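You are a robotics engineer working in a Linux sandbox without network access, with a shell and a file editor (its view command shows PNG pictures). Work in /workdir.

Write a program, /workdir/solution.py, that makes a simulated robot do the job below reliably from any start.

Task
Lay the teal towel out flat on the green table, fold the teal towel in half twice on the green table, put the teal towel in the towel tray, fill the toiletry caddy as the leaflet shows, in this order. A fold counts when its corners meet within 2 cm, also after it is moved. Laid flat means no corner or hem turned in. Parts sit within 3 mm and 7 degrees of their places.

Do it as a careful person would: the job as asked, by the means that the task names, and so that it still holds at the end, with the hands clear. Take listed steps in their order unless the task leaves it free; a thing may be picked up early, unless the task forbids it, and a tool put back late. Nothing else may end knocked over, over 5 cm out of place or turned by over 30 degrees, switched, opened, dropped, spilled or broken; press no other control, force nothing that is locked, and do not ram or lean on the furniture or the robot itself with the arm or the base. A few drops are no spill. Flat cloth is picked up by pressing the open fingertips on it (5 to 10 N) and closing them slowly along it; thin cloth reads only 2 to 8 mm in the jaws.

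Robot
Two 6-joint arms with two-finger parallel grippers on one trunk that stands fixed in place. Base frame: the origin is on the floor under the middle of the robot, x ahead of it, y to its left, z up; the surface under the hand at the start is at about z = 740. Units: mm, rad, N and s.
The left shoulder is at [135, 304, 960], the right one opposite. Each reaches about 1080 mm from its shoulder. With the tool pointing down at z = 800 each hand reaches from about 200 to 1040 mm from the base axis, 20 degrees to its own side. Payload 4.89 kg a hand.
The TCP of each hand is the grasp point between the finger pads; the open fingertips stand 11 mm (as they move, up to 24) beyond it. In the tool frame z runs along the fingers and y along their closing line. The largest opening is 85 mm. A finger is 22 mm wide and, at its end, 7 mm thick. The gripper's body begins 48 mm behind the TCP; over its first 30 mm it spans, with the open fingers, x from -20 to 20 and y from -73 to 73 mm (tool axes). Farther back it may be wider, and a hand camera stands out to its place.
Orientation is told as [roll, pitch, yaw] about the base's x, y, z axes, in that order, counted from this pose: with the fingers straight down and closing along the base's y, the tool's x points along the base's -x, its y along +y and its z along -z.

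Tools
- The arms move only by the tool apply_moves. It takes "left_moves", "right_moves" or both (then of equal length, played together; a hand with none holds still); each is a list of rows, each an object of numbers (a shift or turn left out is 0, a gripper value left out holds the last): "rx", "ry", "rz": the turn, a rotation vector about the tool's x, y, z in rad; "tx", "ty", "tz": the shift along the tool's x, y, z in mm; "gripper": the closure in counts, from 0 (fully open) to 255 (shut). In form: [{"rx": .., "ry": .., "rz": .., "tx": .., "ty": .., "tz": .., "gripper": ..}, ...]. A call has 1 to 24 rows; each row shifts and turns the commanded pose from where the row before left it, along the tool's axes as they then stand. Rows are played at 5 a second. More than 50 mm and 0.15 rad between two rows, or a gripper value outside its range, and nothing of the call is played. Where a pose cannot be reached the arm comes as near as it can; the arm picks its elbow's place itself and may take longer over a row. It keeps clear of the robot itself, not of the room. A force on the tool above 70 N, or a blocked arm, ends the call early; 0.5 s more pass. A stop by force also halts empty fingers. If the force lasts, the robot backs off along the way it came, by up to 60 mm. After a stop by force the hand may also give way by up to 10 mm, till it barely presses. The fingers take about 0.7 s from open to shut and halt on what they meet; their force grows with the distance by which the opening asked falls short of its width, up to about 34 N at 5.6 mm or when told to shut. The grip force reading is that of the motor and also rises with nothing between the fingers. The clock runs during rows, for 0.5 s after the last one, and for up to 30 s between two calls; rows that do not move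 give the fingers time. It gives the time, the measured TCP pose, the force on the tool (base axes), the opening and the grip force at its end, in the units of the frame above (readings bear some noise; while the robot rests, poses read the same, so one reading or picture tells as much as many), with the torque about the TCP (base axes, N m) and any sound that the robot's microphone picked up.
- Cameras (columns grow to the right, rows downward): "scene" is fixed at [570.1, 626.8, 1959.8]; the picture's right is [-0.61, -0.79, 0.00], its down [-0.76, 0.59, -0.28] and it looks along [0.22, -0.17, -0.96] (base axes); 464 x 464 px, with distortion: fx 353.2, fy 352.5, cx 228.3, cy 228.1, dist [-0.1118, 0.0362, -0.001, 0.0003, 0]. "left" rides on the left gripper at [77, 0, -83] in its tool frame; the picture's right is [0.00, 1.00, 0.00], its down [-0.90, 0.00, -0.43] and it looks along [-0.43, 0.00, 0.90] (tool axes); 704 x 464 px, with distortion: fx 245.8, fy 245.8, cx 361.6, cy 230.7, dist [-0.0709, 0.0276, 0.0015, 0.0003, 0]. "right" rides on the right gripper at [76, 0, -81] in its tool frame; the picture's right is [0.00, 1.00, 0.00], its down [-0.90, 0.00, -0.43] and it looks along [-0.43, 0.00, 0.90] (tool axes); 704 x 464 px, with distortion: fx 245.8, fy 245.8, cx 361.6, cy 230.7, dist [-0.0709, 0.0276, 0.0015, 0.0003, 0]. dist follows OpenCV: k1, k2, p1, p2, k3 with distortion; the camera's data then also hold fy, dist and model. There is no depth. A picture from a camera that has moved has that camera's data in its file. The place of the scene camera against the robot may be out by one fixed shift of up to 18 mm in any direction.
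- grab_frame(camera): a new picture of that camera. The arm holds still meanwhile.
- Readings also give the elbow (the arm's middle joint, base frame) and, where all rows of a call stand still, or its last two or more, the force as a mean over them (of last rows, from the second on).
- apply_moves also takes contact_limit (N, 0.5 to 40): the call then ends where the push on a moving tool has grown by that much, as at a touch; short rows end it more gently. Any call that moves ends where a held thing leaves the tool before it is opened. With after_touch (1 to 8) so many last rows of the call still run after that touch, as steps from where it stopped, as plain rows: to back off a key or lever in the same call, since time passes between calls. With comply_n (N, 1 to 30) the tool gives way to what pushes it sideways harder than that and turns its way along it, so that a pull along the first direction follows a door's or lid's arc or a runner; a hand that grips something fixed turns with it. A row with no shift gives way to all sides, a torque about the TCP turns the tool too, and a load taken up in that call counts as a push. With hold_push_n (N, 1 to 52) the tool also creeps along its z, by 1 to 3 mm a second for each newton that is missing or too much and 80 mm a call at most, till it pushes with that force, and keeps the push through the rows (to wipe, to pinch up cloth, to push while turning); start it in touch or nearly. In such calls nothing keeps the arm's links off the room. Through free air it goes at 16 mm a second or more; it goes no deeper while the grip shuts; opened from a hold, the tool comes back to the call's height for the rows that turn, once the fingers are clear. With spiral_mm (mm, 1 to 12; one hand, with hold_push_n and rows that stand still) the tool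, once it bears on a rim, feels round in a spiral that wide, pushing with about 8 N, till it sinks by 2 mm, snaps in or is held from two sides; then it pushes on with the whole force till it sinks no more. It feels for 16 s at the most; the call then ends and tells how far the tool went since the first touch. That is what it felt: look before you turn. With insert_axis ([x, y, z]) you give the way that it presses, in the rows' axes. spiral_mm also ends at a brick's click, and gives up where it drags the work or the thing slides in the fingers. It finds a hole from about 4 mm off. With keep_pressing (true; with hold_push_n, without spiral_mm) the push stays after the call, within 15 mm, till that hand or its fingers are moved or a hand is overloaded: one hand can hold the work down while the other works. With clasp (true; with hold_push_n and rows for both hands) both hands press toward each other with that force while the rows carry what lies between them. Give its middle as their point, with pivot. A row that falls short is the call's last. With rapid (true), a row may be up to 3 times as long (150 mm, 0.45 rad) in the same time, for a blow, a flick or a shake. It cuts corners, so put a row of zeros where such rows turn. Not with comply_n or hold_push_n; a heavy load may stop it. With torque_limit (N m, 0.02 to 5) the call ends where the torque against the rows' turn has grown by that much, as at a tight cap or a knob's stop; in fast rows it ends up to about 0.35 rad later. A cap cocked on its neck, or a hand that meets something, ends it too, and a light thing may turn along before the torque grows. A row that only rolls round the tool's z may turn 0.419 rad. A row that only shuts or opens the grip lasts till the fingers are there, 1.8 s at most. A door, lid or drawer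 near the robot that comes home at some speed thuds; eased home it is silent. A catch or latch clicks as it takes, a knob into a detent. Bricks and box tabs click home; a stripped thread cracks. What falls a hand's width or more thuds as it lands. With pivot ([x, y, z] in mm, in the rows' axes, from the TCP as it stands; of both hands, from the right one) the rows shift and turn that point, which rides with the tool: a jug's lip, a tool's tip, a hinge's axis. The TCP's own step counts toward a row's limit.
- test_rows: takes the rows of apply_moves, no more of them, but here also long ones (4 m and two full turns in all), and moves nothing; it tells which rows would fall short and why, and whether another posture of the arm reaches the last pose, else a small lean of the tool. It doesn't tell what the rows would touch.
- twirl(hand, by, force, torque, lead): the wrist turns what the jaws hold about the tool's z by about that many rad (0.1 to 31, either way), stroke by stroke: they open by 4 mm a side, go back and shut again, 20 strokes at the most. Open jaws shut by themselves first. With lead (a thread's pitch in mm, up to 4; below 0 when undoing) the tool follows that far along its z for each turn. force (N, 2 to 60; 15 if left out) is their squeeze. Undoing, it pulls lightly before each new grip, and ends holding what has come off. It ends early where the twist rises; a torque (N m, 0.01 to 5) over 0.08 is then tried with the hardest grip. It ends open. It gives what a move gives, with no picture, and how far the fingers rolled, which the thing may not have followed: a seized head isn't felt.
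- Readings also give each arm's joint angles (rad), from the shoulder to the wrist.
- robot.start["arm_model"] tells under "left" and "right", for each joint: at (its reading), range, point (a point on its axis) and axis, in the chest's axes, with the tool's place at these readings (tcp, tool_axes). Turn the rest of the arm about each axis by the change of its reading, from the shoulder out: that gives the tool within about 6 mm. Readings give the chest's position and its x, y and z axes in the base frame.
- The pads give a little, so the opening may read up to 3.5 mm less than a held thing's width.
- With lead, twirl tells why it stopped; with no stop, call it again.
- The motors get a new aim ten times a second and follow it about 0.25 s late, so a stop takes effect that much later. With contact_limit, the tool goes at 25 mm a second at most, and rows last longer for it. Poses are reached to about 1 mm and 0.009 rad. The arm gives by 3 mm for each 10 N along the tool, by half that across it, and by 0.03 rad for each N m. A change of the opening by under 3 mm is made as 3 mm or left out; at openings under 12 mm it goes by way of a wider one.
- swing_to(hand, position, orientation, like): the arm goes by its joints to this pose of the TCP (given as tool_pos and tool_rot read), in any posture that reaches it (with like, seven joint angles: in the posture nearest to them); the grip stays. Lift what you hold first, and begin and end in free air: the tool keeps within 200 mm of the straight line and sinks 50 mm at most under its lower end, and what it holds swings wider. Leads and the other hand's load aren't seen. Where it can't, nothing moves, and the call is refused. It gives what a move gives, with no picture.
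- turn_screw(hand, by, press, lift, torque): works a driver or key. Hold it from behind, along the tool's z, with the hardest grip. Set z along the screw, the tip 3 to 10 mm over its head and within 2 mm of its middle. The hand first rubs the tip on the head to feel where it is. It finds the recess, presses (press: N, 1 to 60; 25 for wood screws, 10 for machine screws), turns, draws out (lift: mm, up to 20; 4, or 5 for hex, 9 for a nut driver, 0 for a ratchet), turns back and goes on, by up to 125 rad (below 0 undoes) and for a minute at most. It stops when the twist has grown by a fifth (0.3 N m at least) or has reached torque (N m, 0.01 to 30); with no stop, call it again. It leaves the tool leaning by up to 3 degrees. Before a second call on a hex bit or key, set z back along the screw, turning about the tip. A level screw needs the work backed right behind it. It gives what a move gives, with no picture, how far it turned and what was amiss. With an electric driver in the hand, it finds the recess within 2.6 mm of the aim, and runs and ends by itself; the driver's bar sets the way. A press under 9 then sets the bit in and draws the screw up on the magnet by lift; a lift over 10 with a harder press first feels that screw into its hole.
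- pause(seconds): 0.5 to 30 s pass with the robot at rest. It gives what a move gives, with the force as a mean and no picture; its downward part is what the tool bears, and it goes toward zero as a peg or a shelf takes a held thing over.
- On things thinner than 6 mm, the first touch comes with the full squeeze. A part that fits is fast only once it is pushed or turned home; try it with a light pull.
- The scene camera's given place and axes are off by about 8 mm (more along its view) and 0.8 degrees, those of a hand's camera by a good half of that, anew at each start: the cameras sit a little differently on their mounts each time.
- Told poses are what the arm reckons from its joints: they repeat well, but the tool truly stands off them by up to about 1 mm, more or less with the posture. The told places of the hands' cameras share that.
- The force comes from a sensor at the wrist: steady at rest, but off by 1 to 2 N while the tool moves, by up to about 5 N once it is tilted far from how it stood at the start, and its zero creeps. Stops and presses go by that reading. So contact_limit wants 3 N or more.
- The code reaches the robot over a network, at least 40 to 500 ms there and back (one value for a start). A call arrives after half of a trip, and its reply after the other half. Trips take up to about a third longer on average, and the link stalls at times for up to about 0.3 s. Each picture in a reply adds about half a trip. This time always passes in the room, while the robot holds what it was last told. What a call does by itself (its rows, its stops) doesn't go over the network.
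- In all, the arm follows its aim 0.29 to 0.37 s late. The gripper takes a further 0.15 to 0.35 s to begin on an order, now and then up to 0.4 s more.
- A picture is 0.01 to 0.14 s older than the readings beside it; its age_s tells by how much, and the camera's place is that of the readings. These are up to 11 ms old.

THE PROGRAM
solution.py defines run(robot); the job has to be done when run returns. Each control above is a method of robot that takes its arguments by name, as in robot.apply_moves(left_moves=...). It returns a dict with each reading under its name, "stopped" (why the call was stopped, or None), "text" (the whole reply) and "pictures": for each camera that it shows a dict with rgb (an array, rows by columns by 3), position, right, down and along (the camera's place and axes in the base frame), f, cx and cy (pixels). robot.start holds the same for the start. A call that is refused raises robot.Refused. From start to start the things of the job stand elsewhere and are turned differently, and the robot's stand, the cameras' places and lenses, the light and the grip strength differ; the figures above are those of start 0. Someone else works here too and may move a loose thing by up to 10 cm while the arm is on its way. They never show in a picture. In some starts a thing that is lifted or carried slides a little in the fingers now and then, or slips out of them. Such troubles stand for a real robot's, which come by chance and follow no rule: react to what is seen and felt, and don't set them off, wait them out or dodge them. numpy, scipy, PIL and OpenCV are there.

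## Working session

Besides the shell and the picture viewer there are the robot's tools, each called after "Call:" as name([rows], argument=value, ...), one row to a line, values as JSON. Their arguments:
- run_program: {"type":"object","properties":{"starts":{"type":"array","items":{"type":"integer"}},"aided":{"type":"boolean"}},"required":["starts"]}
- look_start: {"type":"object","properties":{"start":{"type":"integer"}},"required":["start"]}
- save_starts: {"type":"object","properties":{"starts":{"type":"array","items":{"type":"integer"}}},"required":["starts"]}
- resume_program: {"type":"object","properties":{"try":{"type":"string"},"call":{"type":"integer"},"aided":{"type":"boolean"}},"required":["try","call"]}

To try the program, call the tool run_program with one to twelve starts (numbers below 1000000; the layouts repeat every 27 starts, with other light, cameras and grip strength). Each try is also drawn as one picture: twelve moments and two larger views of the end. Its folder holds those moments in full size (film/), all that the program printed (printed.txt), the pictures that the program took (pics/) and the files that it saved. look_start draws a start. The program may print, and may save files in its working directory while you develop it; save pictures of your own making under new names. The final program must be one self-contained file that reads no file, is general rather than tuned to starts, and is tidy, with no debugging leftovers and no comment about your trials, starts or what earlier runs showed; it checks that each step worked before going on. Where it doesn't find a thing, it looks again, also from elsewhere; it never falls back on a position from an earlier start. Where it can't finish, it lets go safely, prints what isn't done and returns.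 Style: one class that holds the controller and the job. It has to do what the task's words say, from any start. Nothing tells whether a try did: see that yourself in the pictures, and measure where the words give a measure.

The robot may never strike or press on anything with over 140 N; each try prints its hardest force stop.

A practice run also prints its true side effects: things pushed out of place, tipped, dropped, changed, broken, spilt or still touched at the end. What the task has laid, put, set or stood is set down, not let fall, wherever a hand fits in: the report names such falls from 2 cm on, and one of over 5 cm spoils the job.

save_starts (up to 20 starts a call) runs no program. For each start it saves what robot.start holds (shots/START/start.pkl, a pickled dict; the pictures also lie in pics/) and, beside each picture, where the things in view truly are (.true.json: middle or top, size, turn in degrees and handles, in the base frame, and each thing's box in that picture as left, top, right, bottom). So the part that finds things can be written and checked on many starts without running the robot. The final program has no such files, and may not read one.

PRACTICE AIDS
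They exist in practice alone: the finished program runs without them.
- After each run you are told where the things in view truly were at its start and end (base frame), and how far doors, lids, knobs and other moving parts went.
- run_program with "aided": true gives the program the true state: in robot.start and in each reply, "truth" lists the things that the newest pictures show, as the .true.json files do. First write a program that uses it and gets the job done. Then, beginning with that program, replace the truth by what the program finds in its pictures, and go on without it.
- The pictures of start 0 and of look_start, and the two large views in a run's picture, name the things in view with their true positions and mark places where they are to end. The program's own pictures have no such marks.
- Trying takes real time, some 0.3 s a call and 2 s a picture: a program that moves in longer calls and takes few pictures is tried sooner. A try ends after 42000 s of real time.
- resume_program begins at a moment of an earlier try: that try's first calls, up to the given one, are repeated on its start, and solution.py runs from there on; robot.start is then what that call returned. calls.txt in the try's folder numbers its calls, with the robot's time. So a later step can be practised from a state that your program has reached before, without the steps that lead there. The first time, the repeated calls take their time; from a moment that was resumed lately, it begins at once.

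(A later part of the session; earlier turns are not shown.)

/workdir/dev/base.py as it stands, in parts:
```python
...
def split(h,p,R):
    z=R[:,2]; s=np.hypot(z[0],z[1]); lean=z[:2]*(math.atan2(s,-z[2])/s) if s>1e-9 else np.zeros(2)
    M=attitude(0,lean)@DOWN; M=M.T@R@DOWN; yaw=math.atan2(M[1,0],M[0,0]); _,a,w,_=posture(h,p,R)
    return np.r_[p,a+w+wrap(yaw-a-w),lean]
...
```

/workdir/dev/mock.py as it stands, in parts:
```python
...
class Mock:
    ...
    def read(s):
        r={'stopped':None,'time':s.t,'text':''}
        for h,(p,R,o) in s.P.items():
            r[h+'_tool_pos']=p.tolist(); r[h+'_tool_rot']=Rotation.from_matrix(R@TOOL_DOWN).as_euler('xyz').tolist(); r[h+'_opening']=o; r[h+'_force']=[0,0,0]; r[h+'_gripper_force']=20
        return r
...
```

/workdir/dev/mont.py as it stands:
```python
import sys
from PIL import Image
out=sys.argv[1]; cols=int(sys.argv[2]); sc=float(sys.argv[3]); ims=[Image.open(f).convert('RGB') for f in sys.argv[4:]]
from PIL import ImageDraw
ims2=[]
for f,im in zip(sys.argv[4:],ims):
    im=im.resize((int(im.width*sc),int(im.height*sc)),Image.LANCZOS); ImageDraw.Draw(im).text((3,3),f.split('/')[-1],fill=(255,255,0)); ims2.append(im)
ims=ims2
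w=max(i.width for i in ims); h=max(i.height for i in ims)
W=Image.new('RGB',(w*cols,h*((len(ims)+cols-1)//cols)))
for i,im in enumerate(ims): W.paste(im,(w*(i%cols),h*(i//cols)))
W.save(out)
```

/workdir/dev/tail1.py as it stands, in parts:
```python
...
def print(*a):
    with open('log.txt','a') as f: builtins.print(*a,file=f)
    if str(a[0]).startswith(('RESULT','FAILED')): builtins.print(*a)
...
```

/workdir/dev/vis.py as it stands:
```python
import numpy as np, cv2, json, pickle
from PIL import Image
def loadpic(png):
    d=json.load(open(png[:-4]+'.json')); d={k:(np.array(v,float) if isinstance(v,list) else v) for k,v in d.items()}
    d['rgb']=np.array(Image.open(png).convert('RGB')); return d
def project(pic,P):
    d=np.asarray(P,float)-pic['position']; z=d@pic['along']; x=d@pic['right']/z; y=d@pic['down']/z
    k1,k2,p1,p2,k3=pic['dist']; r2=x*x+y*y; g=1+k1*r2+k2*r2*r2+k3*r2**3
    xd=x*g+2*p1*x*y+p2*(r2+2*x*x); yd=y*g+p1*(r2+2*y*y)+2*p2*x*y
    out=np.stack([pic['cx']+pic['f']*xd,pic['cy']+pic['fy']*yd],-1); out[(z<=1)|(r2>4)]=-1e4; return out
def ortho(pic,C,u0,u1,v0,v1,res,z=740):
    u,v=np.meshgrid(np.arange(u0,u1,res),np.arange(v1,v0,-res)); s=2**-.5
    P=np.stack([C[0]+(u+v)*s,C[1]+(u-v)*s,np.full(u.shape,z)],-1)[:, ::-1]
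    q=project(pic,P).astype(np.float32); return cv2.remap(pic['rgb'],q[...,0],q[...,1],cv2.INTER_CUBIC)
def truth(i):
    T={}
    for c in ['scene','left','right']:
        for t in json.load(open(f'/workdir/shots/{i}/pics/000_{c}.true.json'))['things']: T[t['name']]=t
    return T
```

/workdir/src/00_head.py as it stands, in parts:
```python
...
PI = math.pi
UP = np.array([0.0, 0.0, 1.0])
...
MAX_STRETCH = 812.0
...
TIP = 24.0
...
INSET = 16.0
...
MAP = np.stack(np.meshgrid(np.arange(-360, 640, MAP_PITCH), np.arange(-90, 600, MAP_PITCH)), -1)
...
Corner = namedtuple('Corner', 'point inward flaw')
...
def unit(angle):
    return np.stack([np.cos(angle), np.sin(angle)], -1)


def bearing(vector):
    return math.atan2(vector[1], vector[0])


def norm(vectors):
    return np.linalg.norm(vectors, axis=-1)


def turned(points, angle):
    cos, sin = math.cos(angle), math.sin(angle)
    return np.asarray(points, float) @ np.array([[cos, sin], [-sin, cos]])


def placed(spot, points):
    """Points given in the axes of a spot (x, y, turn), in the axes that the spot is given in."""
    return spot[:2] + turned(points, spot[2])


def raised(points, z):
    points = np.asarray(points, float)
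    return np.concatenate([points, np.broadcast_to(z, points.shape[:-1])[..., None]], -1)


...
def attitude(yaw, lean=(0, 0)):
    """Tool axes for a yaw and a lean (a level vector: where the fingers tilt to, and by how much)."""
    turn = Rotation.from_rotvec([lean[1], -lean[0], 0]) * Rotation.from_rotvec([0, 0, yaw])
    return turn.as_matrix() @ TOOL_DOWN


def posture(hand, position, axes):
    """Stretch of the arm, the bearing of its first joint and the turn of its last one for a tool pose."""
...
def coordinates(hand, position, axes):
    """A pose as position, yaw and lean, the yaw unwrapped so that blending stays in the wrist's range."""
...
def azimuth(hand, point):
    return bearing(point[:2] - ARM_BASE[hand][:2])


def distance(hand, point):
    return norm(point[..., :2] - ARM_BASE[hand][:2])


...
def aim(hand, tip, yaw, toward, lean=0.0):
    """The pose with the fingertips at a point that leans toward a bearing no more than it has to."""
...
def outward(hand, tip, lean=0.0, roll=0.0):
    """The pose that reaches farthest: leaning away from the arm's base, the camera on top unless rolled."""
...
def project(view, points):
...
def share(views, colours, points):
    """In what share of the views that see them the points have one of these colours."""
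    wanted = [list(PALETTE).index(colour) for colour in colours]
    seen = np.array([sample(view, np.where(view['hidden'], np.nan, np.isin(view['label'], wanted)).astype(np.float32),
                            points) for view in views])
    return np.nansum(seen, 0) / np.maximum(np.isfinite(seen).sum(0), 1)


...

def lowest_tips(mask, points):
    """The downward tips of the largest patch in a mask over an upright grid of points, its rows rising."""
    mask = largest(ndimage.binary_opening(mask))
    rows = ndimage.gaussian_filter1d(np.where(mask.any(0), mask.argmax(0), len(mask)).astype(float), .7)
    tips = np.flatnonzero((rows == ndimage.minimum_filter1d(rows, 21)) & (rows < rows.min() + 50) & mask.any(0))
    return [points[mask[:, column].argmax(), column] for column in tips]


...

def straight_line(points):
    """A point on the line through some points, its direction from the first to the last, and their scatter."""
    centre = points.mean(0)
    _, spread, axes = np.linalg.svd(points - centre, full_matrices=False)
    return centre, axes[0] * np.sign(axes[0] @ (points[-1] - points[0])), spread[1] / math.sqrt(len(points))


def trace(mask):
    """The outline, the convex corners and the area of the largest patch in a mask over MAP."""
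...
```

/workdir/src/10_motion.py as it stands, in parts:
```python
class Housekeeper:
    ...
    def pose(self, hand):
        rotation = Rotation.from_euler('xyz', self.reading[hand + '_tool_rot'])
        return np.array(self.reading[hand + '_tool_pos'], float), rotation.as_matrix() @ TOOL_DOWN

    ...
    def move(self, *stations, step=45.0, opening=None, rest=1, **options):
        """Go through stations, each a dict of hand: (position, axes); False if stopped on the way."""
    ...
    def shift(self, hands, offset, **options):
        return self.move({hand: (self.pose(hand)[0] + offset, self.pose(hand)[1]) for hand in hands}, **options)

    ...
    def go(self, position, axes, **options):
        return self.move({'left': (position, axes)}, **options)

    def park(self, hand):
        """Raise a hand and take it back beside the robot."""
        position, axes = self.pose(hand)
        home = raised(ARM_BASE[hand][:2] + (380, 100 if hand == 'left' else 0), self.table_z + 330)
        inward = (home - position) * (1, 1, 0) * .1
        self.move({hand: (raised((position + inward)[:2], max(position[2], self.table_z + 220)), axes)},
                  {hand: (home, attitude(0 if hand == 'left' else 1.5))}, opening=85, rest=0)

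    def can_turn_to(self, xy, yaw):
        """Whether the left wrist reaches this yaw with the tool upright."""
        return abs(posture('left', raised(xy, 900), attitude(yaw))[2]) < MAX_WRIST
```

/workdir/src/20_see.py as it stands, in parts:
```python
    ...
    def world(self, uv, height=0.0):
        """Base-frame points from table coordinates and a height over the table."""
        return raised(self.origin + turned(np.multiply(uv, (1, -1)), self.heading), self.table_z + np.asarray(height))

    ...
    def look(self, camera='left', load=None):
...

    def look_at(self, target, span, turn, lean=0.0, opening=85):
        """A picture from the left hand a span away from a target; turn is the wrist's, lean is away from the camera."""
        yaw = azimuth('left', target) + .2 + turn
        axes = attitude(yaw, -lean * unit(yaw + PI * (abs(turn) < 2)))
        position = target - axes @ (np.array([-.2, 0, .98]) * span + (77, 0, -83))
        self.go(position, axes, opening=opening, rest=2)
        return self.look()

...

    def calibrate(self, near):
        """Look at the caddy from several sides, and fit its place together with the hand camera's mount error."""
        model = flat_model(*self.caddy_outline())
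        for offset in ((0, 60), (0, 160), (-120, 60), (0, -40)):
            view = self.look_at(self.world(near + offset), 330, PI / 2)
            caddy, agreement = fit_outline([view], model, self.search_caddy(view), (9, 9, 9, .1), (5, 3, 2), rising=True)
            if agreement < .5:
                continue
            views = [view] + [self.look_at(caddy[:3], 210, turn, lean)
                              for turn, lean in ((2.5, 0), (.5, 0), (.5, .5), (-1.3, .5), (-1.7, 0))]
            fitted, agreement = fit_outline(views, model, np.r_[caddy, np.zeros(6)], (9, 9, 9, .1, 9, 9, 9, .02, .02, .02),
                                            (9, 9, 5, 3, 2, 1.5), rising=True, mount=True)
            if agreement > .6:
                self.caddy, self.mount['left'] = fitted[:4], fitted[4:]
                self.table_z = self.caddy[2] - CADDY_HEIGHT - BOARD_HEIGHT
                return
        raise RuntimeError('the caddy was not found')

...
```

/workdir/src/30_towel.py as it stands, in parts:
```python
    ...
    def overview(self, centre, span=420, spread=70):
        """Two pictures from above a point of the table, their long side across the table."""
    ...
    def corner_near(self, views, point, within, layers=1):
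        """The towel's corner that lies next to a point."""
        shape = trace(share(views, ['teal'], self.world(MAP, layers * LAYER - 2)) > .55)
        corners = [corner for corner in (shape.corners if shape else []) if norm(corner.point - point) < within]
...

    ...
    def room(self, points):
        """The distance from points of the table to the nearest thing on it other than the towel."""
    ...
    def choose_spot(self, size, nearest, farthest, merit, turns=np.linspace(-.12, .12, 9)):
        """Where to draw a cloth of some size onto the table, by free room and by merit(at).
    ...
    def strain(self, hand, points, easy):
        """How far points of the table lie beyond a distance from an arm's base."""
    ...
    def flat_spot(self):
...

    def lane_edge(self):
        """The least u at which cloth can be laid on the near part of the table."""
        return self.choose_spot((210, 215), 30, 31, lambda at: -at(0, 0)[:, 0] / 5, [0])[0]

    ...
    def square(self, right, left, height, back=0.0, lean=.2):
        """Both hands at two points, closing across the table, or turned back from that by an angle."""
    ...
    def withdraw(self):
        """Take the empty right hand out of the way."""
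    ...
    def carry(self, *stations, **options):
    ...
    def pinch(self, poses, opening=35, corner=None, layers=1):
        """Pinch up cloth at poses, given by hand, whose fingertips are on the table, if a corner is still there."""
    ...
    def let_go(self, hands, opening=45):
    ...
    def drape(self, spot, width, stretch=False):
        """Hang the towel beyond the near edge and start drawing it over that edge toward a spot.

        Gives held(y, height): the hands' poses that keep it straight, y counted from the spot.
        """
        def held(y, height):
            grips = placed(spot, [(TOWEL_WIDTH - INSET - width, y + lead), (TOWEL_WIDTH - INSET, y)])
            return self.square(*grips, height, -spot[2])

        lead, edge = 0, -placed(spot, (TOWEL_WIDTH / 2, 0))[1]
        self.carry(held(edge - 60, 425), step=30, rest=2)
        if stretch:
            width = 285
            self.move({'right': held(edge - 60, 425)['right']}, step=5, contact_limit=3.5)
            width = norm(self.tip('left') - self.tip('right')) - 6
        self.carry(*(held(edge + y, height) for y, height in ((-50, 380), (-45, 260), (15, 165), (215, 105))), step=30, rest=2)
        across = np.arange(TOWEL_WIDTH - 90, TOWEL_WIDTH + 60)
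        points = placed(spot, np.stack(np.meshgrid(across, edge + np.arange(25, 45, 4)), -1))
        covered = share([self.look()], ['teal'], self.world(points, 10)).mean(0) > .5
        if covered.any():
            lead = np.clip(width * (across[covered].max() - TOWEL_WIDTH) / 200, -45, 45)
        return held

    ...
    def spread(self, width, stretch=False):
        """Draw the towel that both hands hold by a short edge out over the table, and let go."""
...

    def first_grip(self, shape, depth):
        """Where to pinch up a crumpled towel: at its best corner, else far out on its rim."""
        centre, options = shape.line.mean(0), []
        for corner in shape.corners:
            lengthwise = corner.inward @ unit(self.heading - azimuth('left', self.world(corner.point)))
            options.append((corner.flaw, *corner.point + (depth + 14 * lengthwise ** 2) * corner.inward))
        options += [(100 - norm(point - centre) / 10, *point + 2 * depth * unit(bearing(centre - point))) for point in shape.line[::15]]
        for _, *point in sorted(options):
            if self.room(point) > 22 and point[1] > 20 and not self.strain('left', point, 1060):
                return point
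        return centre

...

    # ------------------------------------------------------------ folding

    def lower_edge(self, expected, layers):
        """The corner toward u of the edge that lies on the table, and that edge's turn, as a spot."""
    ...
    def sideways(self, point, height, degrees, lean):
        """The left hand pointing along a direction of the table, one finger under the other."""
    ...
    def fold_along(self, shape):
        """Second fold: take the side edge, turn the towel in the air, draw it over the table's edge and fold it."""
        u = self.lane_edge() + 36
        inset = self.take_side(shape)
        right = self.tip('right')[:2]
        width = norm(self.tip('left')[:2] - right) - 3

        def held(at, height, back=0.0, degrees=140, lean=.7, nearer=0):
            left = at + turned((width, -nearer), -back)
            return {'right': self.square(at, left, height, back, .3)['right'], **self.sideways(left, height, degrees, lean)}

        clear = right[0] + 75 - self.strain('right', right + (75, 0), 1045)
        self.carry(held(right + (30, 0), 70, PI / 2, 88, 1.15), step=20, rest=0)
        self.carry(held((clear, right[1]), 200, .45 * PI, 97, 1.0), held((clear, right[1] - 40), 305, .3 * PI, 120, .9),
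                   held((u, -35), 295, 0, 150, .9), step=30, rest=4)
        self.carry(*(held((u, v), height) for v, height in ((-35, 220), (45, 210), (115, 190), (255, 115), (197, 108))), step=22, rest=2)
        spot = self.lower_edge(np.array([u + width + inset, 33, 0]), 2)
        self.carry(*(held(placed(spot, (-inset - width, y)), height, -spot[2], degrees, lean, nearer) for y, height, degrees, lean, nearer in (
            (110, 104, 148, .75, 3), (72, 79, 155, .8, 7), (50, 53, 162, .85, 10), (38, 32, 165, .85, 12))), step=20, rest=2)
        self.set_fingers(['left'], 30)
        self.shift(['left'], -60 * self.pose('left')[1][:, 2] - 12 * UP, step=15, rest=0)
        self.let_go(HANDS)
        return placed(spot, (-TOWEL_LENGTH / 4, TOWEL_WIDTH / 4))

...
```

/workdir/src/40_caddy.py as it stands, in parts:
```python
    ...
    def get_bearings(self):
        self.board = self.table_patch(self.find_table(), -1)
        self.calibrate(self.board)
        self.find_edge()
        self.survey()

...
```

```bash
cd /workdir; python3 dev/mont.py /tmp/m.png 2 1 runs/029_start15/pics/136_left.png runs/029_start16/pics/136_left.png runs/029_start15/pics/142_left.png runs/029_start15/pics/145_left.png; sed -n 132,142p runs/029_start16/calls.txt | cut -c1-100
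```

```text
132 331.4 s apply_moves
133 333.1 s apply_moves
134 338.2 s apply_moves
135 343.8 s apply_moves
136 344.9 s apply_moves
137 345.0 s grab_frame
138 351.0 s apply_moves
139 356.7 s apply_moves
140 359.3 s apply_moves
141 362.4 s apply_moves
142 364.0 s apply_moves
```

View /tmp/m.png

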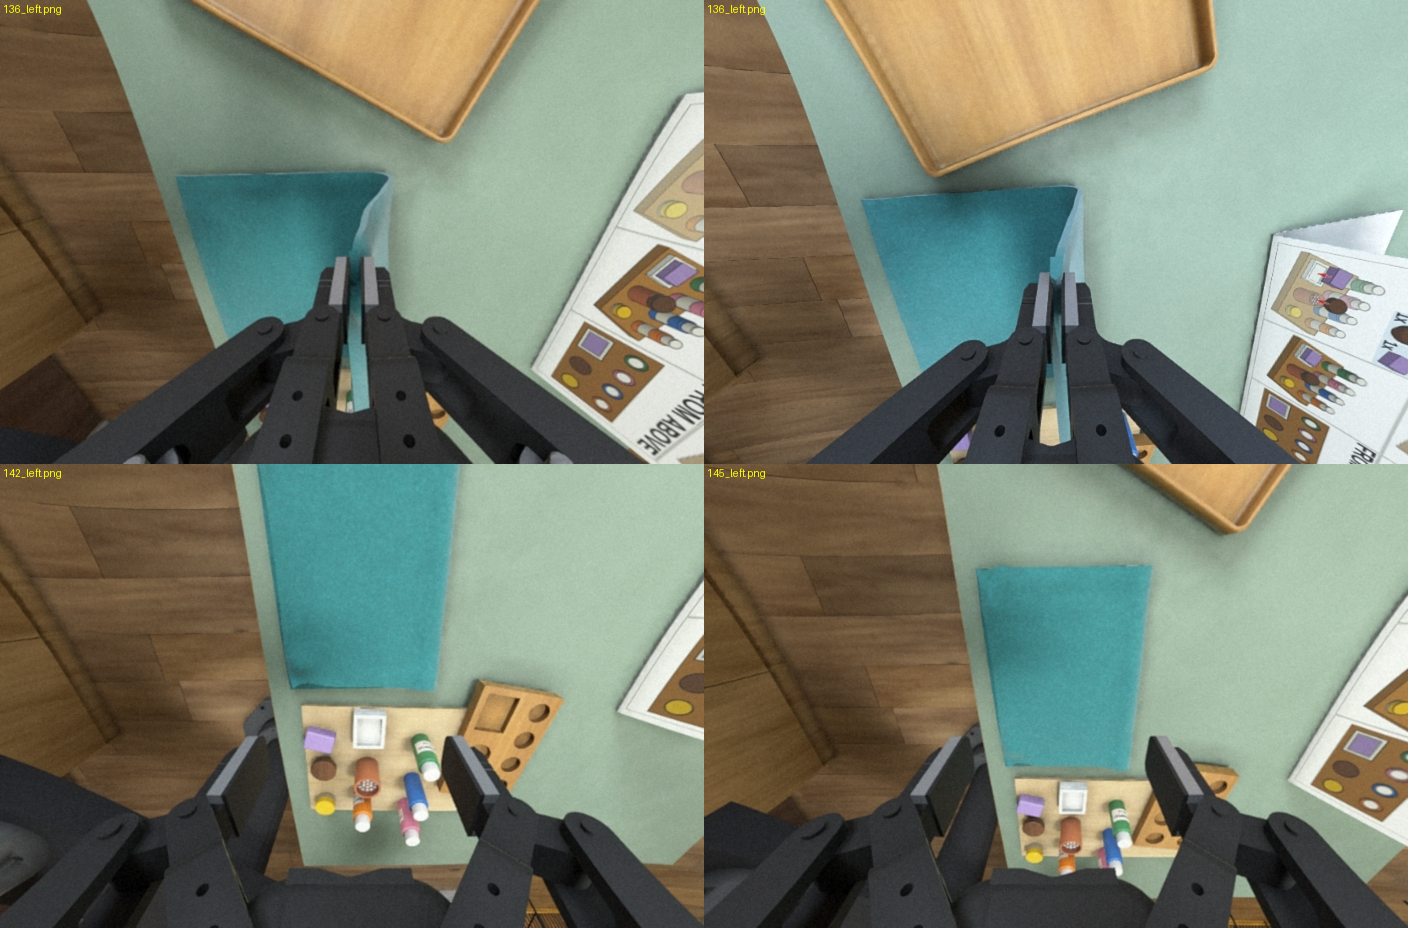

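```bash
cd /workdir; cat runs/029_start16/pics/170_left.json | head -c 600; echo; python3 dev/mont.py /tmp/m.png 2 1 runs/029_start15/pics/170_left.png runs/029_start16/pics/170_left.png
```

```text
{"position": [791.0, 326.6, 928.9], "right": [0.0669, 0.7578, -0.6491], "down": [0.9225, 0.2008, 0.3295], "along": [0.3801, -0.6208, -0.6856], "f": 245.8, "cx": 361.6, "cy": 230.7, "fy": 245.8, "dist": [-0.0709, 0.0276, 0.0015, 0.0003, 0], "model": "radial", "age_s": 0.018}
```

View /tmp/m.png

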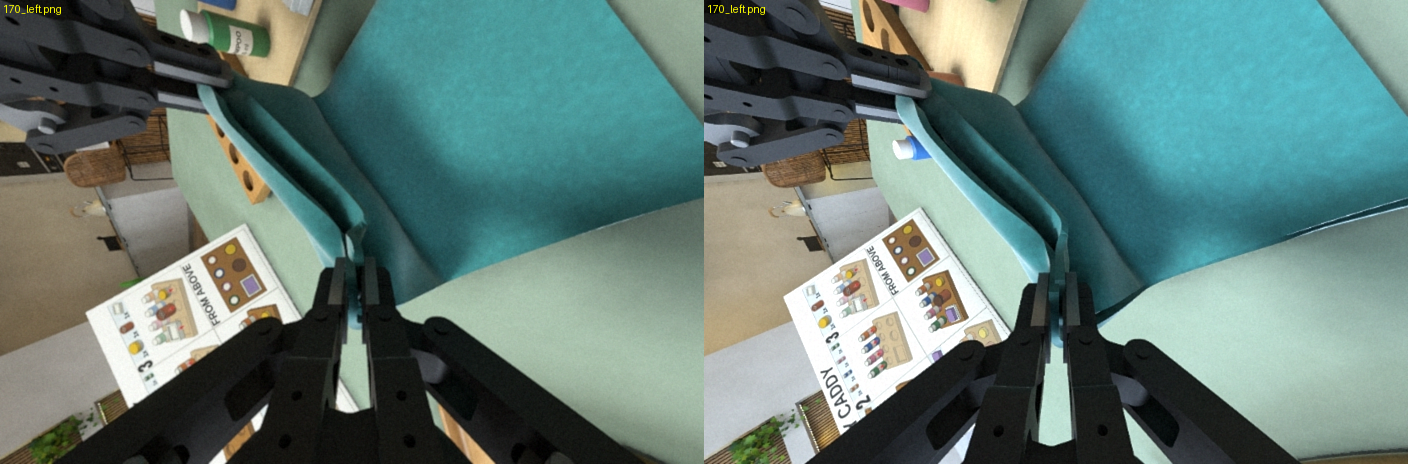

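```bash
cd /workdir; L() { grep  "pinch\|tail\|SEE\|^[a-zR]\|found\|drape\|,425)" runs/$1/log.txt | sed 's/ open [0-9.]*//; s/ top [0-9]*//; s/^#[0-9]* //' | cut -c1-110; }; for s in 5 2 22 12; do echo == $s; L 027_start$s | sed '/RESULT flat/q' | tail -n +2; done
```

```text
== 5
t63 pinch l(106,139,3) o3.6
t86 tail None (-67,212,176) o2.9 | (21,186,406) (-81,214,147) (-109,213,243) (-64,201,637)
      found [-138.5  133.3] f3
t118 pinch l(-131,152,3) o2.9
t127  carry r(-131,-60,425) l(78,-60,425) | (-44,-95,141) (-163,-54,414) (87,-60,414) (11,-43,41)
t135   drape {'lead': -45.0, 'width': 251.6}
t149 SEE (-103,92,8) (-170,351,29) (92,440,8) (40,34,6)
t171 pinch l(31,46,3) o5.5
t191 tail None (-54,237,261) o2.9 | (-57,135,374) (-15,241,154) (-73,102,287) (-66,194,646)
t212 SEE (-69,201,9) (-181,274,24) (-153,151,3) (192,251,12)
t229 pinch l(-175,370,8) o7.2
t248 tail None (20,163,258) o2.9 | (-134,182,357) (-112,185,542) (-14,229,333) (58,168,243)
the towel slipped from the fingers
t280 SEE (-22,320,3) (-131,368,5) (8,248,7) (-116,107,3)
t298 pinch l(-15,313,8) o4.8
t316 tail None (-70,142,370) o4.3 | (-61,206,620) (-41,267,511) (-19,228,508) (-30,167,357)
t340 SEE (57,303,14) (37,185,4) (13,202,19) (-220,349,3)
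t352 pinch l(-196,367,3) o3.1
t382 tail None (-64,197,189) o2.4 | (3,192,379) (-91,204,179) (36,235,305) (-78,201,618)
      found [-103.3  222. ] f9
t418 pinch l(-97,241,5) o4.0
t428  carry r(-59,-60,426) l(80,-60,425) | (-49,-21,132) (-88,-52,429) (101,-62,422) (43,-52,37)
t437   drape {'lead': -35.9, 'width': 211.0}
t450 SEE (-179,136,5) (-135,480,7) (91,448,9) (61,37,7)
t477 pinch l(68,428,10) o6.5
t496 tail None (-46,149,185) o2.4 | (-69,156,171) (-60,207,376) (-40,223,625) (-96,262,283)
      found [-105.1  157.9] f4
t528 pinch l(-100,177,4) o4.0
t547   drape {'lead': -39.1, 'width': 252.1}
t562 SEE (-187,481,3) (-215,79,16) (78,41,3) (98,452,4)
RESULT flat t562
== 2
t62 pinch l(108,140,3) o4.1
t84 tail None (-75,209,208) o3.2 | (23,208,398) (-74,193,151) (-105,208,244) (-59,200,637)
t107 SEE (-8,177,3) (-219,379,5) (-154,149,6) (216,287,17)
t123 pinch l(-140,174,4) o6.4
t141 tail None (-15,251,189) o3.2 | (-11,250,166) (-109,232,389) (-82,183,627) (-115,237,271)
      found [-98.2 127. ] f4
t176 pinch l(-94,146,4) o5.6
t186  carry r(-142,-60,425) l(82,-60,426) | (-156,-57,407) (-181,-99,108) (64,-3,36) (100,-63,423)
t194   drape {'lead': -45.0, 'width': 271.9}
t207 SEE (-170,348,8) (-218,58,3) (77,31,3) (95,444,11)
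      found [76.3 32.7] f4
t226 pinch r(-198,67,3) o6.0 l(63,44,3) o5.2
t231  carry r(-179,-60,425) l(81,-59,425) | (-200,2,33) (-193,-56,419) (95,-59,427) (92,-27,33)
t236   drape {'lead': -19.6, 'width': 260.8}
t249 SEE (-185,13,4) (-203,427,12) (86,441,3) (112,31,3)
RESULT flat t249
== 22
t73 pinch l(117,141,3) o6.0
t96 tail None (-103,195,161) o2.9 | (-21,179,397) (-105,196,141) (-166,235,256) (-108,205,635)
      found [-84.  122.7] f4
t134 pinch l(-78,141,4) o5.5
t144  carry r(-121,-48,425) l(105,-75,425) | (-143,-84,117) (-124,-42,403) (117,-78,421) (60,-43,38)
t151   drape {'lead': -45.0, 'width': 262.3}
t168 SEE (-180,126,6) (-95,519,4) (182,455,9) (109,50,3)
RESULT flat t168
== 12
t75 pinch l(127,142,4) o6.4
t101 tail None (-5,205,161) o2.8 | (70,191,389) (-12,205,136) (-62,232,242) (-10,201,634)
      found [-72.6 124.7] f3
t140 pinch l(-66,143,4) o6.0
t158   drape {'lead': -45.0, 'width': 264.4}
t176 SEE (-185,74,7) (-107,353,8) (145,441,9) (110,34,5)
      found [109.   33.9] f5
t197 pinch r(-170,82,3) o6.4 l(95,45,5) o4.0
t202  carry r(-139,-61,425) l(130,-60,425) | (-146,-59,427) (-120,-30,13) (165,-6,41) (147,-62,423)
t207   drape {'lead': 13.4, 'width': 267.8}
t224 SEE (-144,440,8) (-136,23,4) (162,30,3) (147,440,11)
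RESULT flat t224
```

```bash
cd /workdir; ls -la --time-style=+%d-%H:%M dev/e*.py | awk '{print $6,$7}' | sort | tr '\n' ' '; echo; grep -n "#" dev/e[2-9].py dev/e1[0-9].py | cut -c1-170 | head -60; python3 dev/mont.py /tmp/m.png 2 .7 runs/029_start13/pics/049_right.png runs/029_start13/pics/052_right.png runs/029_start16/pics/049_right.png runs/029_start16/pics/063_right.png
```

```text
03-01:40 dev/e1.py 03-01:45 dev/e2.py 03-01:53 dev/e3.py 03-02:01 dev/e4.py 03-02:05 dev/e5.py 03-02:20 dev/e6.py 03-02:32 dev/e7.py 03-03:09 dev/e8.py 03-03:18 dev/e9.py 03-03:26 dev/e10.py 03-03:36 dev/e11.py 03-03:49 dev/e12.py 03-03:55 dev/e13.py 03-04:05 dev/e14.py 03-04:17 dev/e15.py 03-04:48 dev/e16.py 03-05:36 dev/e17.py 03-05:47 dev/e18.py 03-06:01 dev/e19.py 
dev/e2.py:16:        # swing the holding hand about the vertical
dev/e6.py:17:    yaw=math.pi/4+math.pi/2   # closing along u
dev/e7.py:22:    s=m+[60,8]; yaw=-3*math.pi/4+math.pi   # closing along vTraceback (most recent call last):
  File "/workdir/dev/mont.py", line 3, in <module>
    out=sys.argv[1]; cols=int(sys.argv[2]); sc=float(sys.argv[3]); ims=[Image.open(f).convert('RGB') for f in sys.argv[4:]]
                                                                        ~~~~~~~~~~^^^
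    fp = builtins.open(filename, "rb")
FileNotFoundError: [Errno 2] No such file or directory: 'runs/029_start13/pics/049_right.png'
```

View /tmp/m.png

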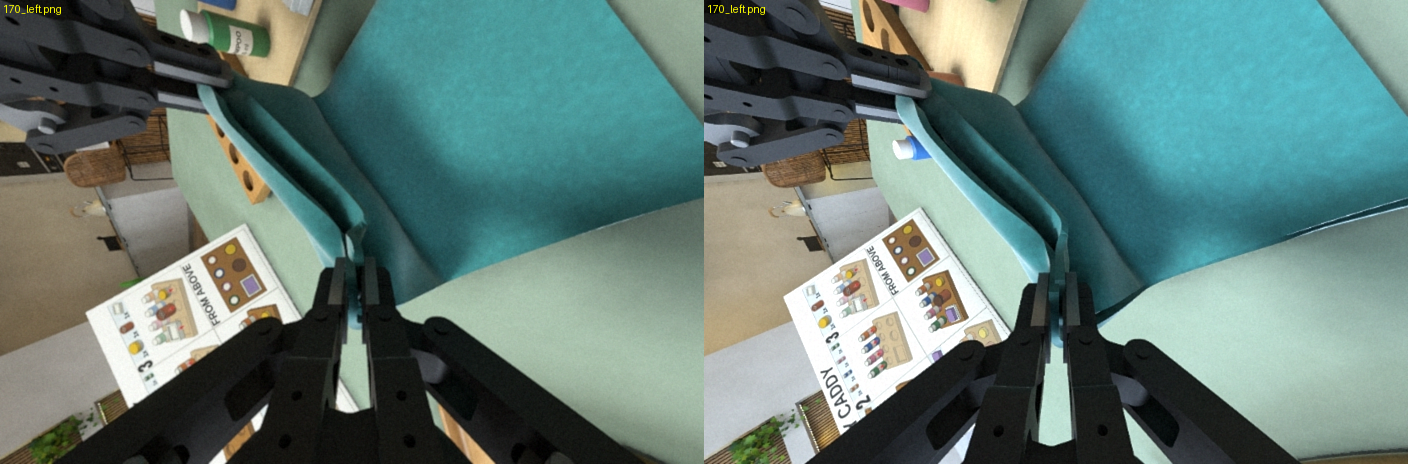

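```bash
cd /workdir; F=$(ls runs/029_start13/pics/*_right.png | sed -n '2p;5p;7p;9p'; ls runs/029_start2/pics/*_right.png | sed -n '2p;5p'); echo $F; python3 dev/mont.py /tmp/m.png 3 .6 $F; tail -n 16 dev/e3.py | cut -c1-150; tail -n 12 dev/e5.py | cut -c1-150
```

```text
runs/029_start13/pics/051_right.png runs/029_start13/pics/099_right.png runs/029_start13/pics/122_right.png runs/029_start13/pics/167_right.png runs/029_start2/pics/049_right.png runs/029_start2/pics/112_right.png
    b.go(right=b.tipto('right',-500,-100,1000,yr/2))
    b.go(right=b.tipto('right',-300,-150,950,yr))
    b.pinch2({'right':(u0+12,v0,yr),'left':(u3-12,v3+5,yl)})
    b.look('right','pinched'); print('call',b.n)
    ur,ul=-150,118
    def both(v,z,t=0): return dict(left=b.tipto('left',ul,v,z,yl),right=b.tipto('right',ur,v,z,yr))
    b.go(left=b.tipto('left',u3,v3,900,yl),right=b.tipto('right',u0+10,v0,900,yr),step=35)
    b.go(**both(-300,1100),step=35)
    b.go(**both(-390,1190),step=25,hold=4); b.show('left'); b.show('right')
    b.look('scene','hang'); b.look('right'); print('call',b.n)
    path=[both(-395,1160),both(-360,1110),both(-5,775),both(0,750)]
    b.go(**{h:[p[h] for p in path] for h in ('left','right')},step=25)
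    b.look('scene','down')
    b.release2(['left','right'],up=100)
    b.go(right=b.tipto('right',-500,-100,1000,yr),left=b.tipto('left',0,-150,950,yl))
    b.over(u=0,v=-170,h=380,tag='laid'); print('call',b.n)
    b.over(u=0,v=-250,tag='laid')
    i,j=sorted([1,2],key=lambda i:b.uv(i)[0]); (u0,v0),(u1,v1)=b.uv(i),b.uv(j)
    L=lambda u,v,z,t=0:b.top('left',u,v,z,off=-0.1,tmin=t)
    b.pinch({'right':R(u0+13,v0-13,741),'left':L(u1-13,v1-13,741)})
    b.look('left','pinched')
    def both(v,z,t=0): return dict(left=L(ul+7,v,z),right=R(ur,v,z,t))
    b.both([both(-120,820),both(-300,1050),both(-450,1100),both(-450,1000)],step=35,hold=3)
    b.look('scene','hang2')
    b.both([both(-400,900),both(-250,800),both(20,770),both(30,746)],step=30); b.tell('down')
    b.release(['left','right'],up=100)
    b.go(right=R(-420,-200,1060,0.5),left=L(50,-100,950))
    b.over(u=0,v=-170,tag='laid2')
```

View /tmp/m.png

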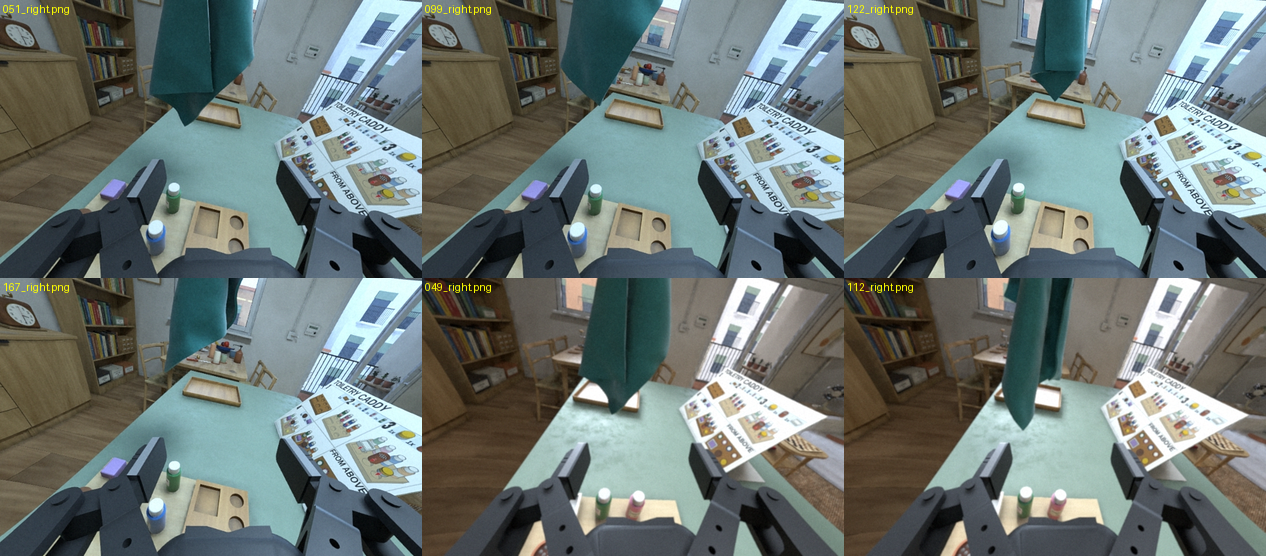

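```bash
cd /workdir; cp -r src src_029; cat dev/mock.py | head -70; cat > /tmp/c.py <<'E'
exec(open('/workdir/src/00_head.py').read().split('class Housekeeper')[0])
for h in (0,60,165,250,300,380,425,460):
    d=900
    while posture('right',*outward('right',np.array([60+d*.7,-420+d*.714,740.+h])))[0]<MAX_STRETCH+2: d+=2
    print(h,d,end=' | ')
print()
H=PI/4
def W(uv,h): return raised(turned(np.multiply(uv,(1,-1)),H),h)
for deg,lean,back,h in ((140,.7,125,108),(148,.75,125,108),(148,.75,100,104),(148,.75,85,104),(150,.9,110,108)):
    t=H-math.radians(deg); A=attitude(t+PI/2,lean*unit(t)); p=W((0,0),h)-TIP*A[:,2]
    v=dict(position=p+A@(77,0,-83),axes=np.array([[0,1,0],[-.9,0,-.43],[-.43,0,.9]])@A.T,f=245.8,fy=245.8,cx=361.6,cy=230.7,dist=[-.07,.027,0,0,0])
    print(deg,lean,back,[project(v,W((u,-back+dv),8)).round().tolist() for u,dv in ((23,0),(53,-20),(-100,0))])
E
python3 /tmp/c.py
```

```text
import sys,os; sys.path.insert(0,'/workdir'); sys.path.insert(0,'/workdir/dev'); os.chdir('/tmp')
import solution as S
from solution import *
import builtins; print=builtins.print
from vis import truth
import inspect as I
class Mock:
    Refused=Exception
    def __init__(s):
        s.P={'left':[np.array([450.,510,1090]),TOOL_DOWN.copy(),85],'right':[np.array([440.,-420,1070]),attitude(1.5),85]}; s.t=0; s.start=s.read(); s.seen=set()
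    def read(s):
        r={'stopped':None,'time':s.t,'text':''}
        for h,(p,R,o) in s.P.items():
            r[h+'_tool_pos']=p.tolist(); r[h+'_tool_rot']=Rotation.from_matrix(R@TOOL_DOWN).as_euler('xyz').tolist(); r[h+'_opening']=o; r[h+'_force']=[0,0,0]; r[h+'_gripper_force']=20
        return r
    def apply_moves(s,**k):
        for h in HANDS:
            for row in k.get(h+'_moves',[]):
                p,R,o=s.P[h]; t=np.array([row.get(a,0) for a in('tx','ty','tz')]); r=np.array([row.get(a,0) for a in('rx','ry','rz')])
                assert norm(t)<=50 and norm(r)<=.15,(t,r)
                p=p+R@t; R=R@Rotation.from_rotvec(r).as_matrix()
                if 'gripper' in row: assert 0<=row['gripper']<=255; o=max(85-row['gripper']/3,8)
                s.P[h]=[p,R,o]; st,_,w=posture(h,p,R)
                if st>817 or abs(w)>2.97 or st<170:
                    f=[(x.function,x.lineno) for x in I.stack() if x.filename.endswith('solution.py') and x.function not in('call','play','move','carry','go','shift')][:2]
                    if (h,str(f)) not in s.seen: s.seen.add((h,str(f))); print('   reach',h,int(st),round(w,2),f,K.on_table(p).round(),int(p[2]-740))
        s.t+=.2*max(len(v) for a,v in k.items() if a.endswith('moves'))+.8
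        return s.read()
def rect(u,v,a,b): return trace(outside(MAP-(u+a/2,v+b/2),(a,b))<0)
for i in map(int,sys.argv[1:]):
    T=truth(i); K=k=Housekeeper(Mock()); k.heading=PI/4; k.origin=np.array(T['green table']['top'][:2])-421*unit(-PI/4)
    def box(t,size): return outside(turned(k.world(MAP)[...,:2]-t.get('top',t.get('centre'))[:2],-math.radians(t['yaw'])),size)<0
    k.taken=box(T['towel tray inside'],(240,300))|box(T['toiletries board'],(220,345))|box(T['toiletry caddy'],(200,122))|(MAP[...,1]>550)
    k.last_seen={p:(np.r_[T[n]['centre'][:2],T[n]['foot_top_z'][1],0],False) for p,n in zip(PARTS,NAMES.values())}
    k.look=lambda c='left':None
    fs=k.flat_spot(); fo=k.fold_spot(); print(i,'flat',fs*[1,1,57.3],'fold',fo*[1,1,57.3])
    k.look=lambda c='left',load=None:{'position':k.pose(c)[0]+k.pose(c)[1]@(77,0,-83),'tint':None}
    S.share=lambda v,c,p:(norm(p[...,:2]-p[0,len(p[0])//2,:2])<15).astype(float)
    tails=[360,250,150]
    class Cur:
        n=0
    def smp(v,im,p):
        Cur.n+=1; h=tails[min((Cur.n-1)//2,2)]
        return -((p[...,2]>740+h+norm(p[...,:2]-p[0,len(p[0])//2,:2]))&(norm(p[...,:2]-p[0,len(p[0])//2,:2])<50)).astype(float)[...,None]
    S.sample=smp
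    def near(views,point,within,layers=1):
        if within==80: s=rect(point[0],point[1],200,100); return k.rectangle(s)[0],s
        if within==30: s=rect(point[0],point[1]-203,295,203); return k.rectangle(s)[1],s
        s=rect(point[0]-200,point[1],200,100); return k.rectangle(s)[2],s
    k.corner_near=near
    t=T['towel tray inside']; k.find_tray=lambda:(k.overview(np.array((300,210)),380) and k.on_table(np.array(t['top'])),math.radians(wrap(45-t['yaw'],180)))
    def srect(sp,a,b): return trace(outside(turned(MAP-placed(sp,(a/2,b/2)),-sp[2]),(a,b))<0)
    k.overview(np.array((-20,230)))
    k.open_out(rect(-80,125,200,150),16); k.withdraw(); k.overview(np.array((-20,230)))
    s=srect(fs,295,410); e=k.free_end(s); k.spread(k.take_end(*e)); k.withdraw(); k.overview(np.array((-20,230)))
    print('   lane',k.lane_edge(),'room',k.room(s.line).min().round(),k.room(srect(fo,295,205).line).min().round()); assert k.is_flat(s)
    b=k.fold_across(e); k.withdraw(); k.overview(b,330)
    b=k.fold_along(srect(fo,295,205)); k.withdraw(); k.overview(b,260)
    k.put_in_tray(rect(b[0]-102,b[1]-74,205,147)); k.overview(k.tray[0],300)
    k.pinch({'left':outward('left',k.world((0,200)))}); k.go(*outward('left',k.world((-80,200),640))); k.put_down()
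    c=T['toiletry caddy']; k.caddy=np.r_[c['centre'][:2],769,math.radians(c['yaw'])]; k.holds=lambda w:True
    k.park('right'); k.circle(k.world((-480,150))[:2],4)
    for a in np.arange(0,6.28,.8):
        k.last_seen[PARTS[0]]=0; k.stand_up(PARTS[0],np.r_[k.world((-485,45),15),a],[])
    print('   time',int(k.robot.t))
0 1084 | 60 1094 | 165 1102 | 250 1100 | 300 1096 | 380 1084 | 425 1072 | 460 1064 | 
140 0.7 125 [[672.0, 107.0], [891.0, 98.0], [486.0, -52.0]]
148 0.75 125 [[667.0, 73.0], [-10000.0, -10000.0], [454.0, -35.0]]
148 0.75 100 [[599.0, 128.0], [738.0, 123.0], [427.0, 15.0]]
148 0.75 85 [[570.0, 153.0], [676.0, 158.0], [414.0, 40.0]]
150 0.9 110 [[669.0, 99.0], [-10000.0, -10000.0], [457.0, -4.0]]
```

```bash
cd /workdir; python3 - <<'E'
import re
p='src/30_towel.py'; s=open(p).read()
a=s.index("    def first_grip("); b=s.index("    # ------------------------------------------------------------ folding")
new='''    def first_corner(self, shape):
        """Where to take a crumpled towel: at a sharp corner near the robot, else far out on its rim."""
        centre, options = shape.line.mean(0), list(shape.corners)
        for point in shape.line[::15]:
            inward = unit(bearing(centre - point))
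            options.append(Corner(point + INSET * inward, inward, 100 - norm(point - centre) / 10))
        for corner in sorted(options, key=lambda corner: corner.flaw + corner.point[1] / 40):
            point = corner.point + INSET * corner.inward
            if self.room(point) > 22 and point[1] > 20 and not self.strain('left', point, 1060):
                return corner
        return Corner(centre, unit(0), 0)

    def corner_grip(self, hand, corner, depth=INSET):
        """The pose for pinching a corner: closing along its bisector, if the hand can stand upright there."""
        tip = self.world(corner.point + depth * corner.inward)
        if hand == 'left' and distance(hand, tip) < 940:
            yaws = [yaw for yaw in self.heading - bearing(corner.inward) + np.array([PI, -PI]) / 2 if self.can_turn_to(tip[:2], yaw)]
            return aim(hand, tip, min(yaws, key=lambda yaw: math.cos(yaw - self.heading)), azimuth(hand, tip))
        across = corner.inward @ unit(self.heading - azimuth(hand, tip))
        return outward(hand, self.world(corner.point + (depth + 14 * across ** 4) * corner.inward))

    def open_out(self, shape, depth):
        """Get hold of a diagonal, from it of a short edge, and lay the towel out.

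        The lowest point of a hanging towel is a corner, and below two opposite corners the other two hang free.
        Each is laid on the table to be pinched up. If the first grip was not at a corner, one is left lying open.
        """
        corner = self.first_corner(shape)
        self.pinch({'left': self.corner_grip('left', corner, depth)})
        tail = self.lay_tail(corner.inward)
        width = norm(self.tip('left') - raised(tail.point, 0))
        if width < 420:
            self.carry({'left': outward('left', self.world((50, 350), 30))}, step=25)
            return self.let_go(['left'])
        self.pinch({'right': self.corner_grip('right', tail)})
        end = np.array([self.flat_spot()[0] + 35, 360, -.35])
        self.carry({'right': outward('right', self.world(self.tip('right')[:2] + (10, 0), 170), .5)}, step=30, rest=0)
        for path, rest in ((((250, 380),), 6), (((250, 290), (200, 230), (70, 115), (0, 55)), 1)):
            self.carry(*({hand: outward(hand, self.world(placed(end, (offset, -back)), height), lean)
                          for hand, offset, lean in (('right', 0, .8), ('left', width + 10, 0))} for back, height in path),
                       step=25, rest=rest)
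        self.let_go(['left'])
        self.take_flap(end[:2] + (55, -235))

    def lay_tail(self, inward):
        """Lift the towel by the left hand and draw it out along the table; gives the corner that trails."""
        spot = np.array([self.lane_edge(100) + 22, 90, .5])
        yaw = coordinates('left', *self.pose('left'))[3] + bearing(inward) - spot[2] + self.variant * PI

        def held(x, height):
            tip = self.world(placed(spot, (x, 0)), height)
            return {'left': aim('left', tip, yaw + PI * (not self.can_turn_to(tip[:2], yaw)), azimuth('left', tip))}

        self.shift(['left'], 110 * UP, step=30, rest=0)
        for turn in (PI, PI / 3, 0):
            self.carry(held(200, 380), held(130, 580), held(-20, 590), step=30, rest=5)
            self.carry(held(-20, 505), held(430, 170), step=22)
            self.move({'right': outward('right', self.world(spot[:2] - (20, 0), 150), .45)}, opening=85, rest=2)
            shape = trace(share([self.look('right')], ['teal'], self.world(MAP, 3)) > .55)
            for corner in sorted(shape.corners if shape else [], key=lambda corner: corner.point @ unit(spot[2]))[:1]:
                if corner.flaw < 10 and self.room(corner.point) > 3 and not self.strain('right', corner.point, 1025):
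                    return corner
            self.withdraw()
            yaw += turn
        raise RuntimeError("the towel's lowest corner did not come to lie open")

    def take_flap(self, expected):
        """With the left hand, take the corner that shares a short edge with the right hand's; then spread the towel."""
        corner, _ = self.corner_near(self.overview(expected + (40, -20), 300, 40), expected, 80)
        turn = bearing(corner.inward) - PI / 4
        right, left = self.tip('right')[:2], corner.point + turned((10, INSET), turn)
        self.pinch({'left': self.square(right, left, 0, PI / 2 - turn)['left']})
        width = min(norm(self.tip('left') - self.tip('right')), 225)

        def held(offset, height, back):
            return {'right': outward('right', self.world(right + offset, height), .3),
                    'left': self.square(right, right + offset + width * unit(-back), height, back)['left']}

        self.carry({'left': self.square(right, left, 70, PI / 2 - turn)['left'], 'right': self.pose('right')},
                   held((20, -10), 200, .42 * PI), held((25, -70), 380, .2 * PI), held((20, -220), 460, 0), step=30, rest=0)
        self.spread(width, stretch=True)

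'''
s=s[:a]+new+s[b:]
s=s.replace('''    def lane_edge(self):
        """The least u at which cloth can be laid on the near part of the table."""
        return self.choose_spot((210, 215), 30, 31,''','''    def lane_edge(self, depth):
        """The least u at which cloth can be laid on the table, from its near edge to some depth."""
        return self.choose_spot((210, depth), 30, 31,''')
s=s.replace("u = self.lane_edge() + 36","u = self.lane_edge(215) + 36")
s=s.replace('''        self.carry(held(edge - 60, 425), step=30, rest=2)
        if stretch:
            width = 285
            self.move({'right': held(edge - 60, 425)['right']}, step=5, contact_limit=3.5)''','''        self.carry(held(edge - 85, 425), step=30, rest=2)
        if stretch:
            width = 285
            self.move({'right': held(edge - 85, 425)['right']}, step=5, contact_limit=3.5)''')
s=s.replace("((-50, 380), (-45, 260), (15, 165), (215, 105))","((-85, 300), (-45, 245), (15, 165), (215, 105))")
s=s.replace('''        def held(at, height, back=0.0, degrees=140, lean=.7, nearer=0):
            left = at + turned((width, -nearer), -back)
            return {'right': self.square(at, left, height, back, .3)['right'], **self.sideways(left, height, degrees, lean)}
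''','''        def held(at, height, back=0.0, degrees=140, lean=.7, nearer=0, lower=0):
            left = at + turned((math.sqrt(width ** 2 - nearer ** 2 - lower ** 2), -nearer), -back)
            return {'right': self.square(at, left, height, back, .3)['right'], **self.sideways(left, height - lower, degrees, lean)}
''')
s=s.replace('''                   held((u, -35), 295, 0, 150, .9), step=30, rest=4)
        self.carry(*(held((u, v), height) for v, height in ((-35, 220), (45, 210), (115, 190), (255, 115), (197, 108))), step=22, rest=2)
        spot = self.lower_edge(np.array([u + width + inset, 33, 0]), 2)
''','''                   held((u, -45), 310, 0, 150, .9, lower=20), step=30, rest=4)
        self.carry(*(held((u, v), height, nearer=nearer, lower=20 - nearer) for v, height, nearer in (
            (-45, 230, 0), (45, 215, 2), (115, 195, 5), (255, 120, 14), (200, 112, 12))),
            held((u, 158), 110, 0, 148, .75, 10, 6), step=22, rest=2)
        spot = self.lower_edge(np.array([u + width + inset, 48, 0]), 2)
''')
s=s.replace("(110, 104, 148, .75, 3), (72, 79, 155, .8, 7),","(110, 104, 148, .75, 8), (72, 79, 155, .8, 9),")
open(p,'w').write(s)

p='src/20_see.py'; s=open(p).read()
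s=s.replace('''    def look_at(self, target, span, turn, lean=0.0, opening=85):
        """A picture from the left hand a span away from a target; turn is the wrist's, lean is away from the camera."""
        yaw = azimuth('left', target) + .2 + turn
''','''    def look_at(self, target, span, turn, lean=0.0, hand='left'):
        """A picture from a hand a span away from a target; turn is the wrist's, lean is away from the camera."""
        yaw = azimuth(hand, target) + (.2 if hand == 'left' else -.2) + turn
''')
s=s.replace('''        self.go(position, axes, opening=opening, rest=2)
        return self.look()''','''        self.move({hand: (position, axes)}, opening=85, rest=2)
        return self.look(hand)''')
s=s.replace('''    def calibrate(self, near):''','''    def calibrate(self, hand):''')
s=s.replace("self.look_at(self.world(near + offset), 330, PI / 2)","self.look_at(self.world(self.board + offset), 330, PI / 2, hand=hand)")
s=s.replace("self.look_at(caddy[:3], 210, turn, lean)","self.look_at(caddy[:3], 210, turn, lean, hand)")
s=s.replace("self.caddy, self.mount['left'] =","self.caddy, self.mount[hand] =")
open(p,'w').write(s)
p='src/40_caddy.py'; s=open(p).read()
s=s.replace('''        self.calibrate(self.board)
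''','''        self.calibrate('right')
        self.park('right')
        self.calibrate('left')
''')
open(p,'w').write(s)
p='src/00_head.py'; s=open(p).read()
a=s.index("def lowest_tips("); b=s.index("def straight_line(")
s=s[:a]+s[b:]
open(p,'w').write(s)
E
grep -n "opening=" src/20_see.py src/40_caddy.py | grep look_at; python3 dev/mont.py /tmp/m.png 4 .5 $(ls runs/029_start15/film/* | head -12); ls runs/029_start15/film
```

```text
00_0s.png
01_22s.png
02_53s.png
03_78s.png
04_103s.png
05_139s.png
06_178s.png
07_231s.png
08_291s.png
09_347s.png
10_436s.png
11_542s.png
```

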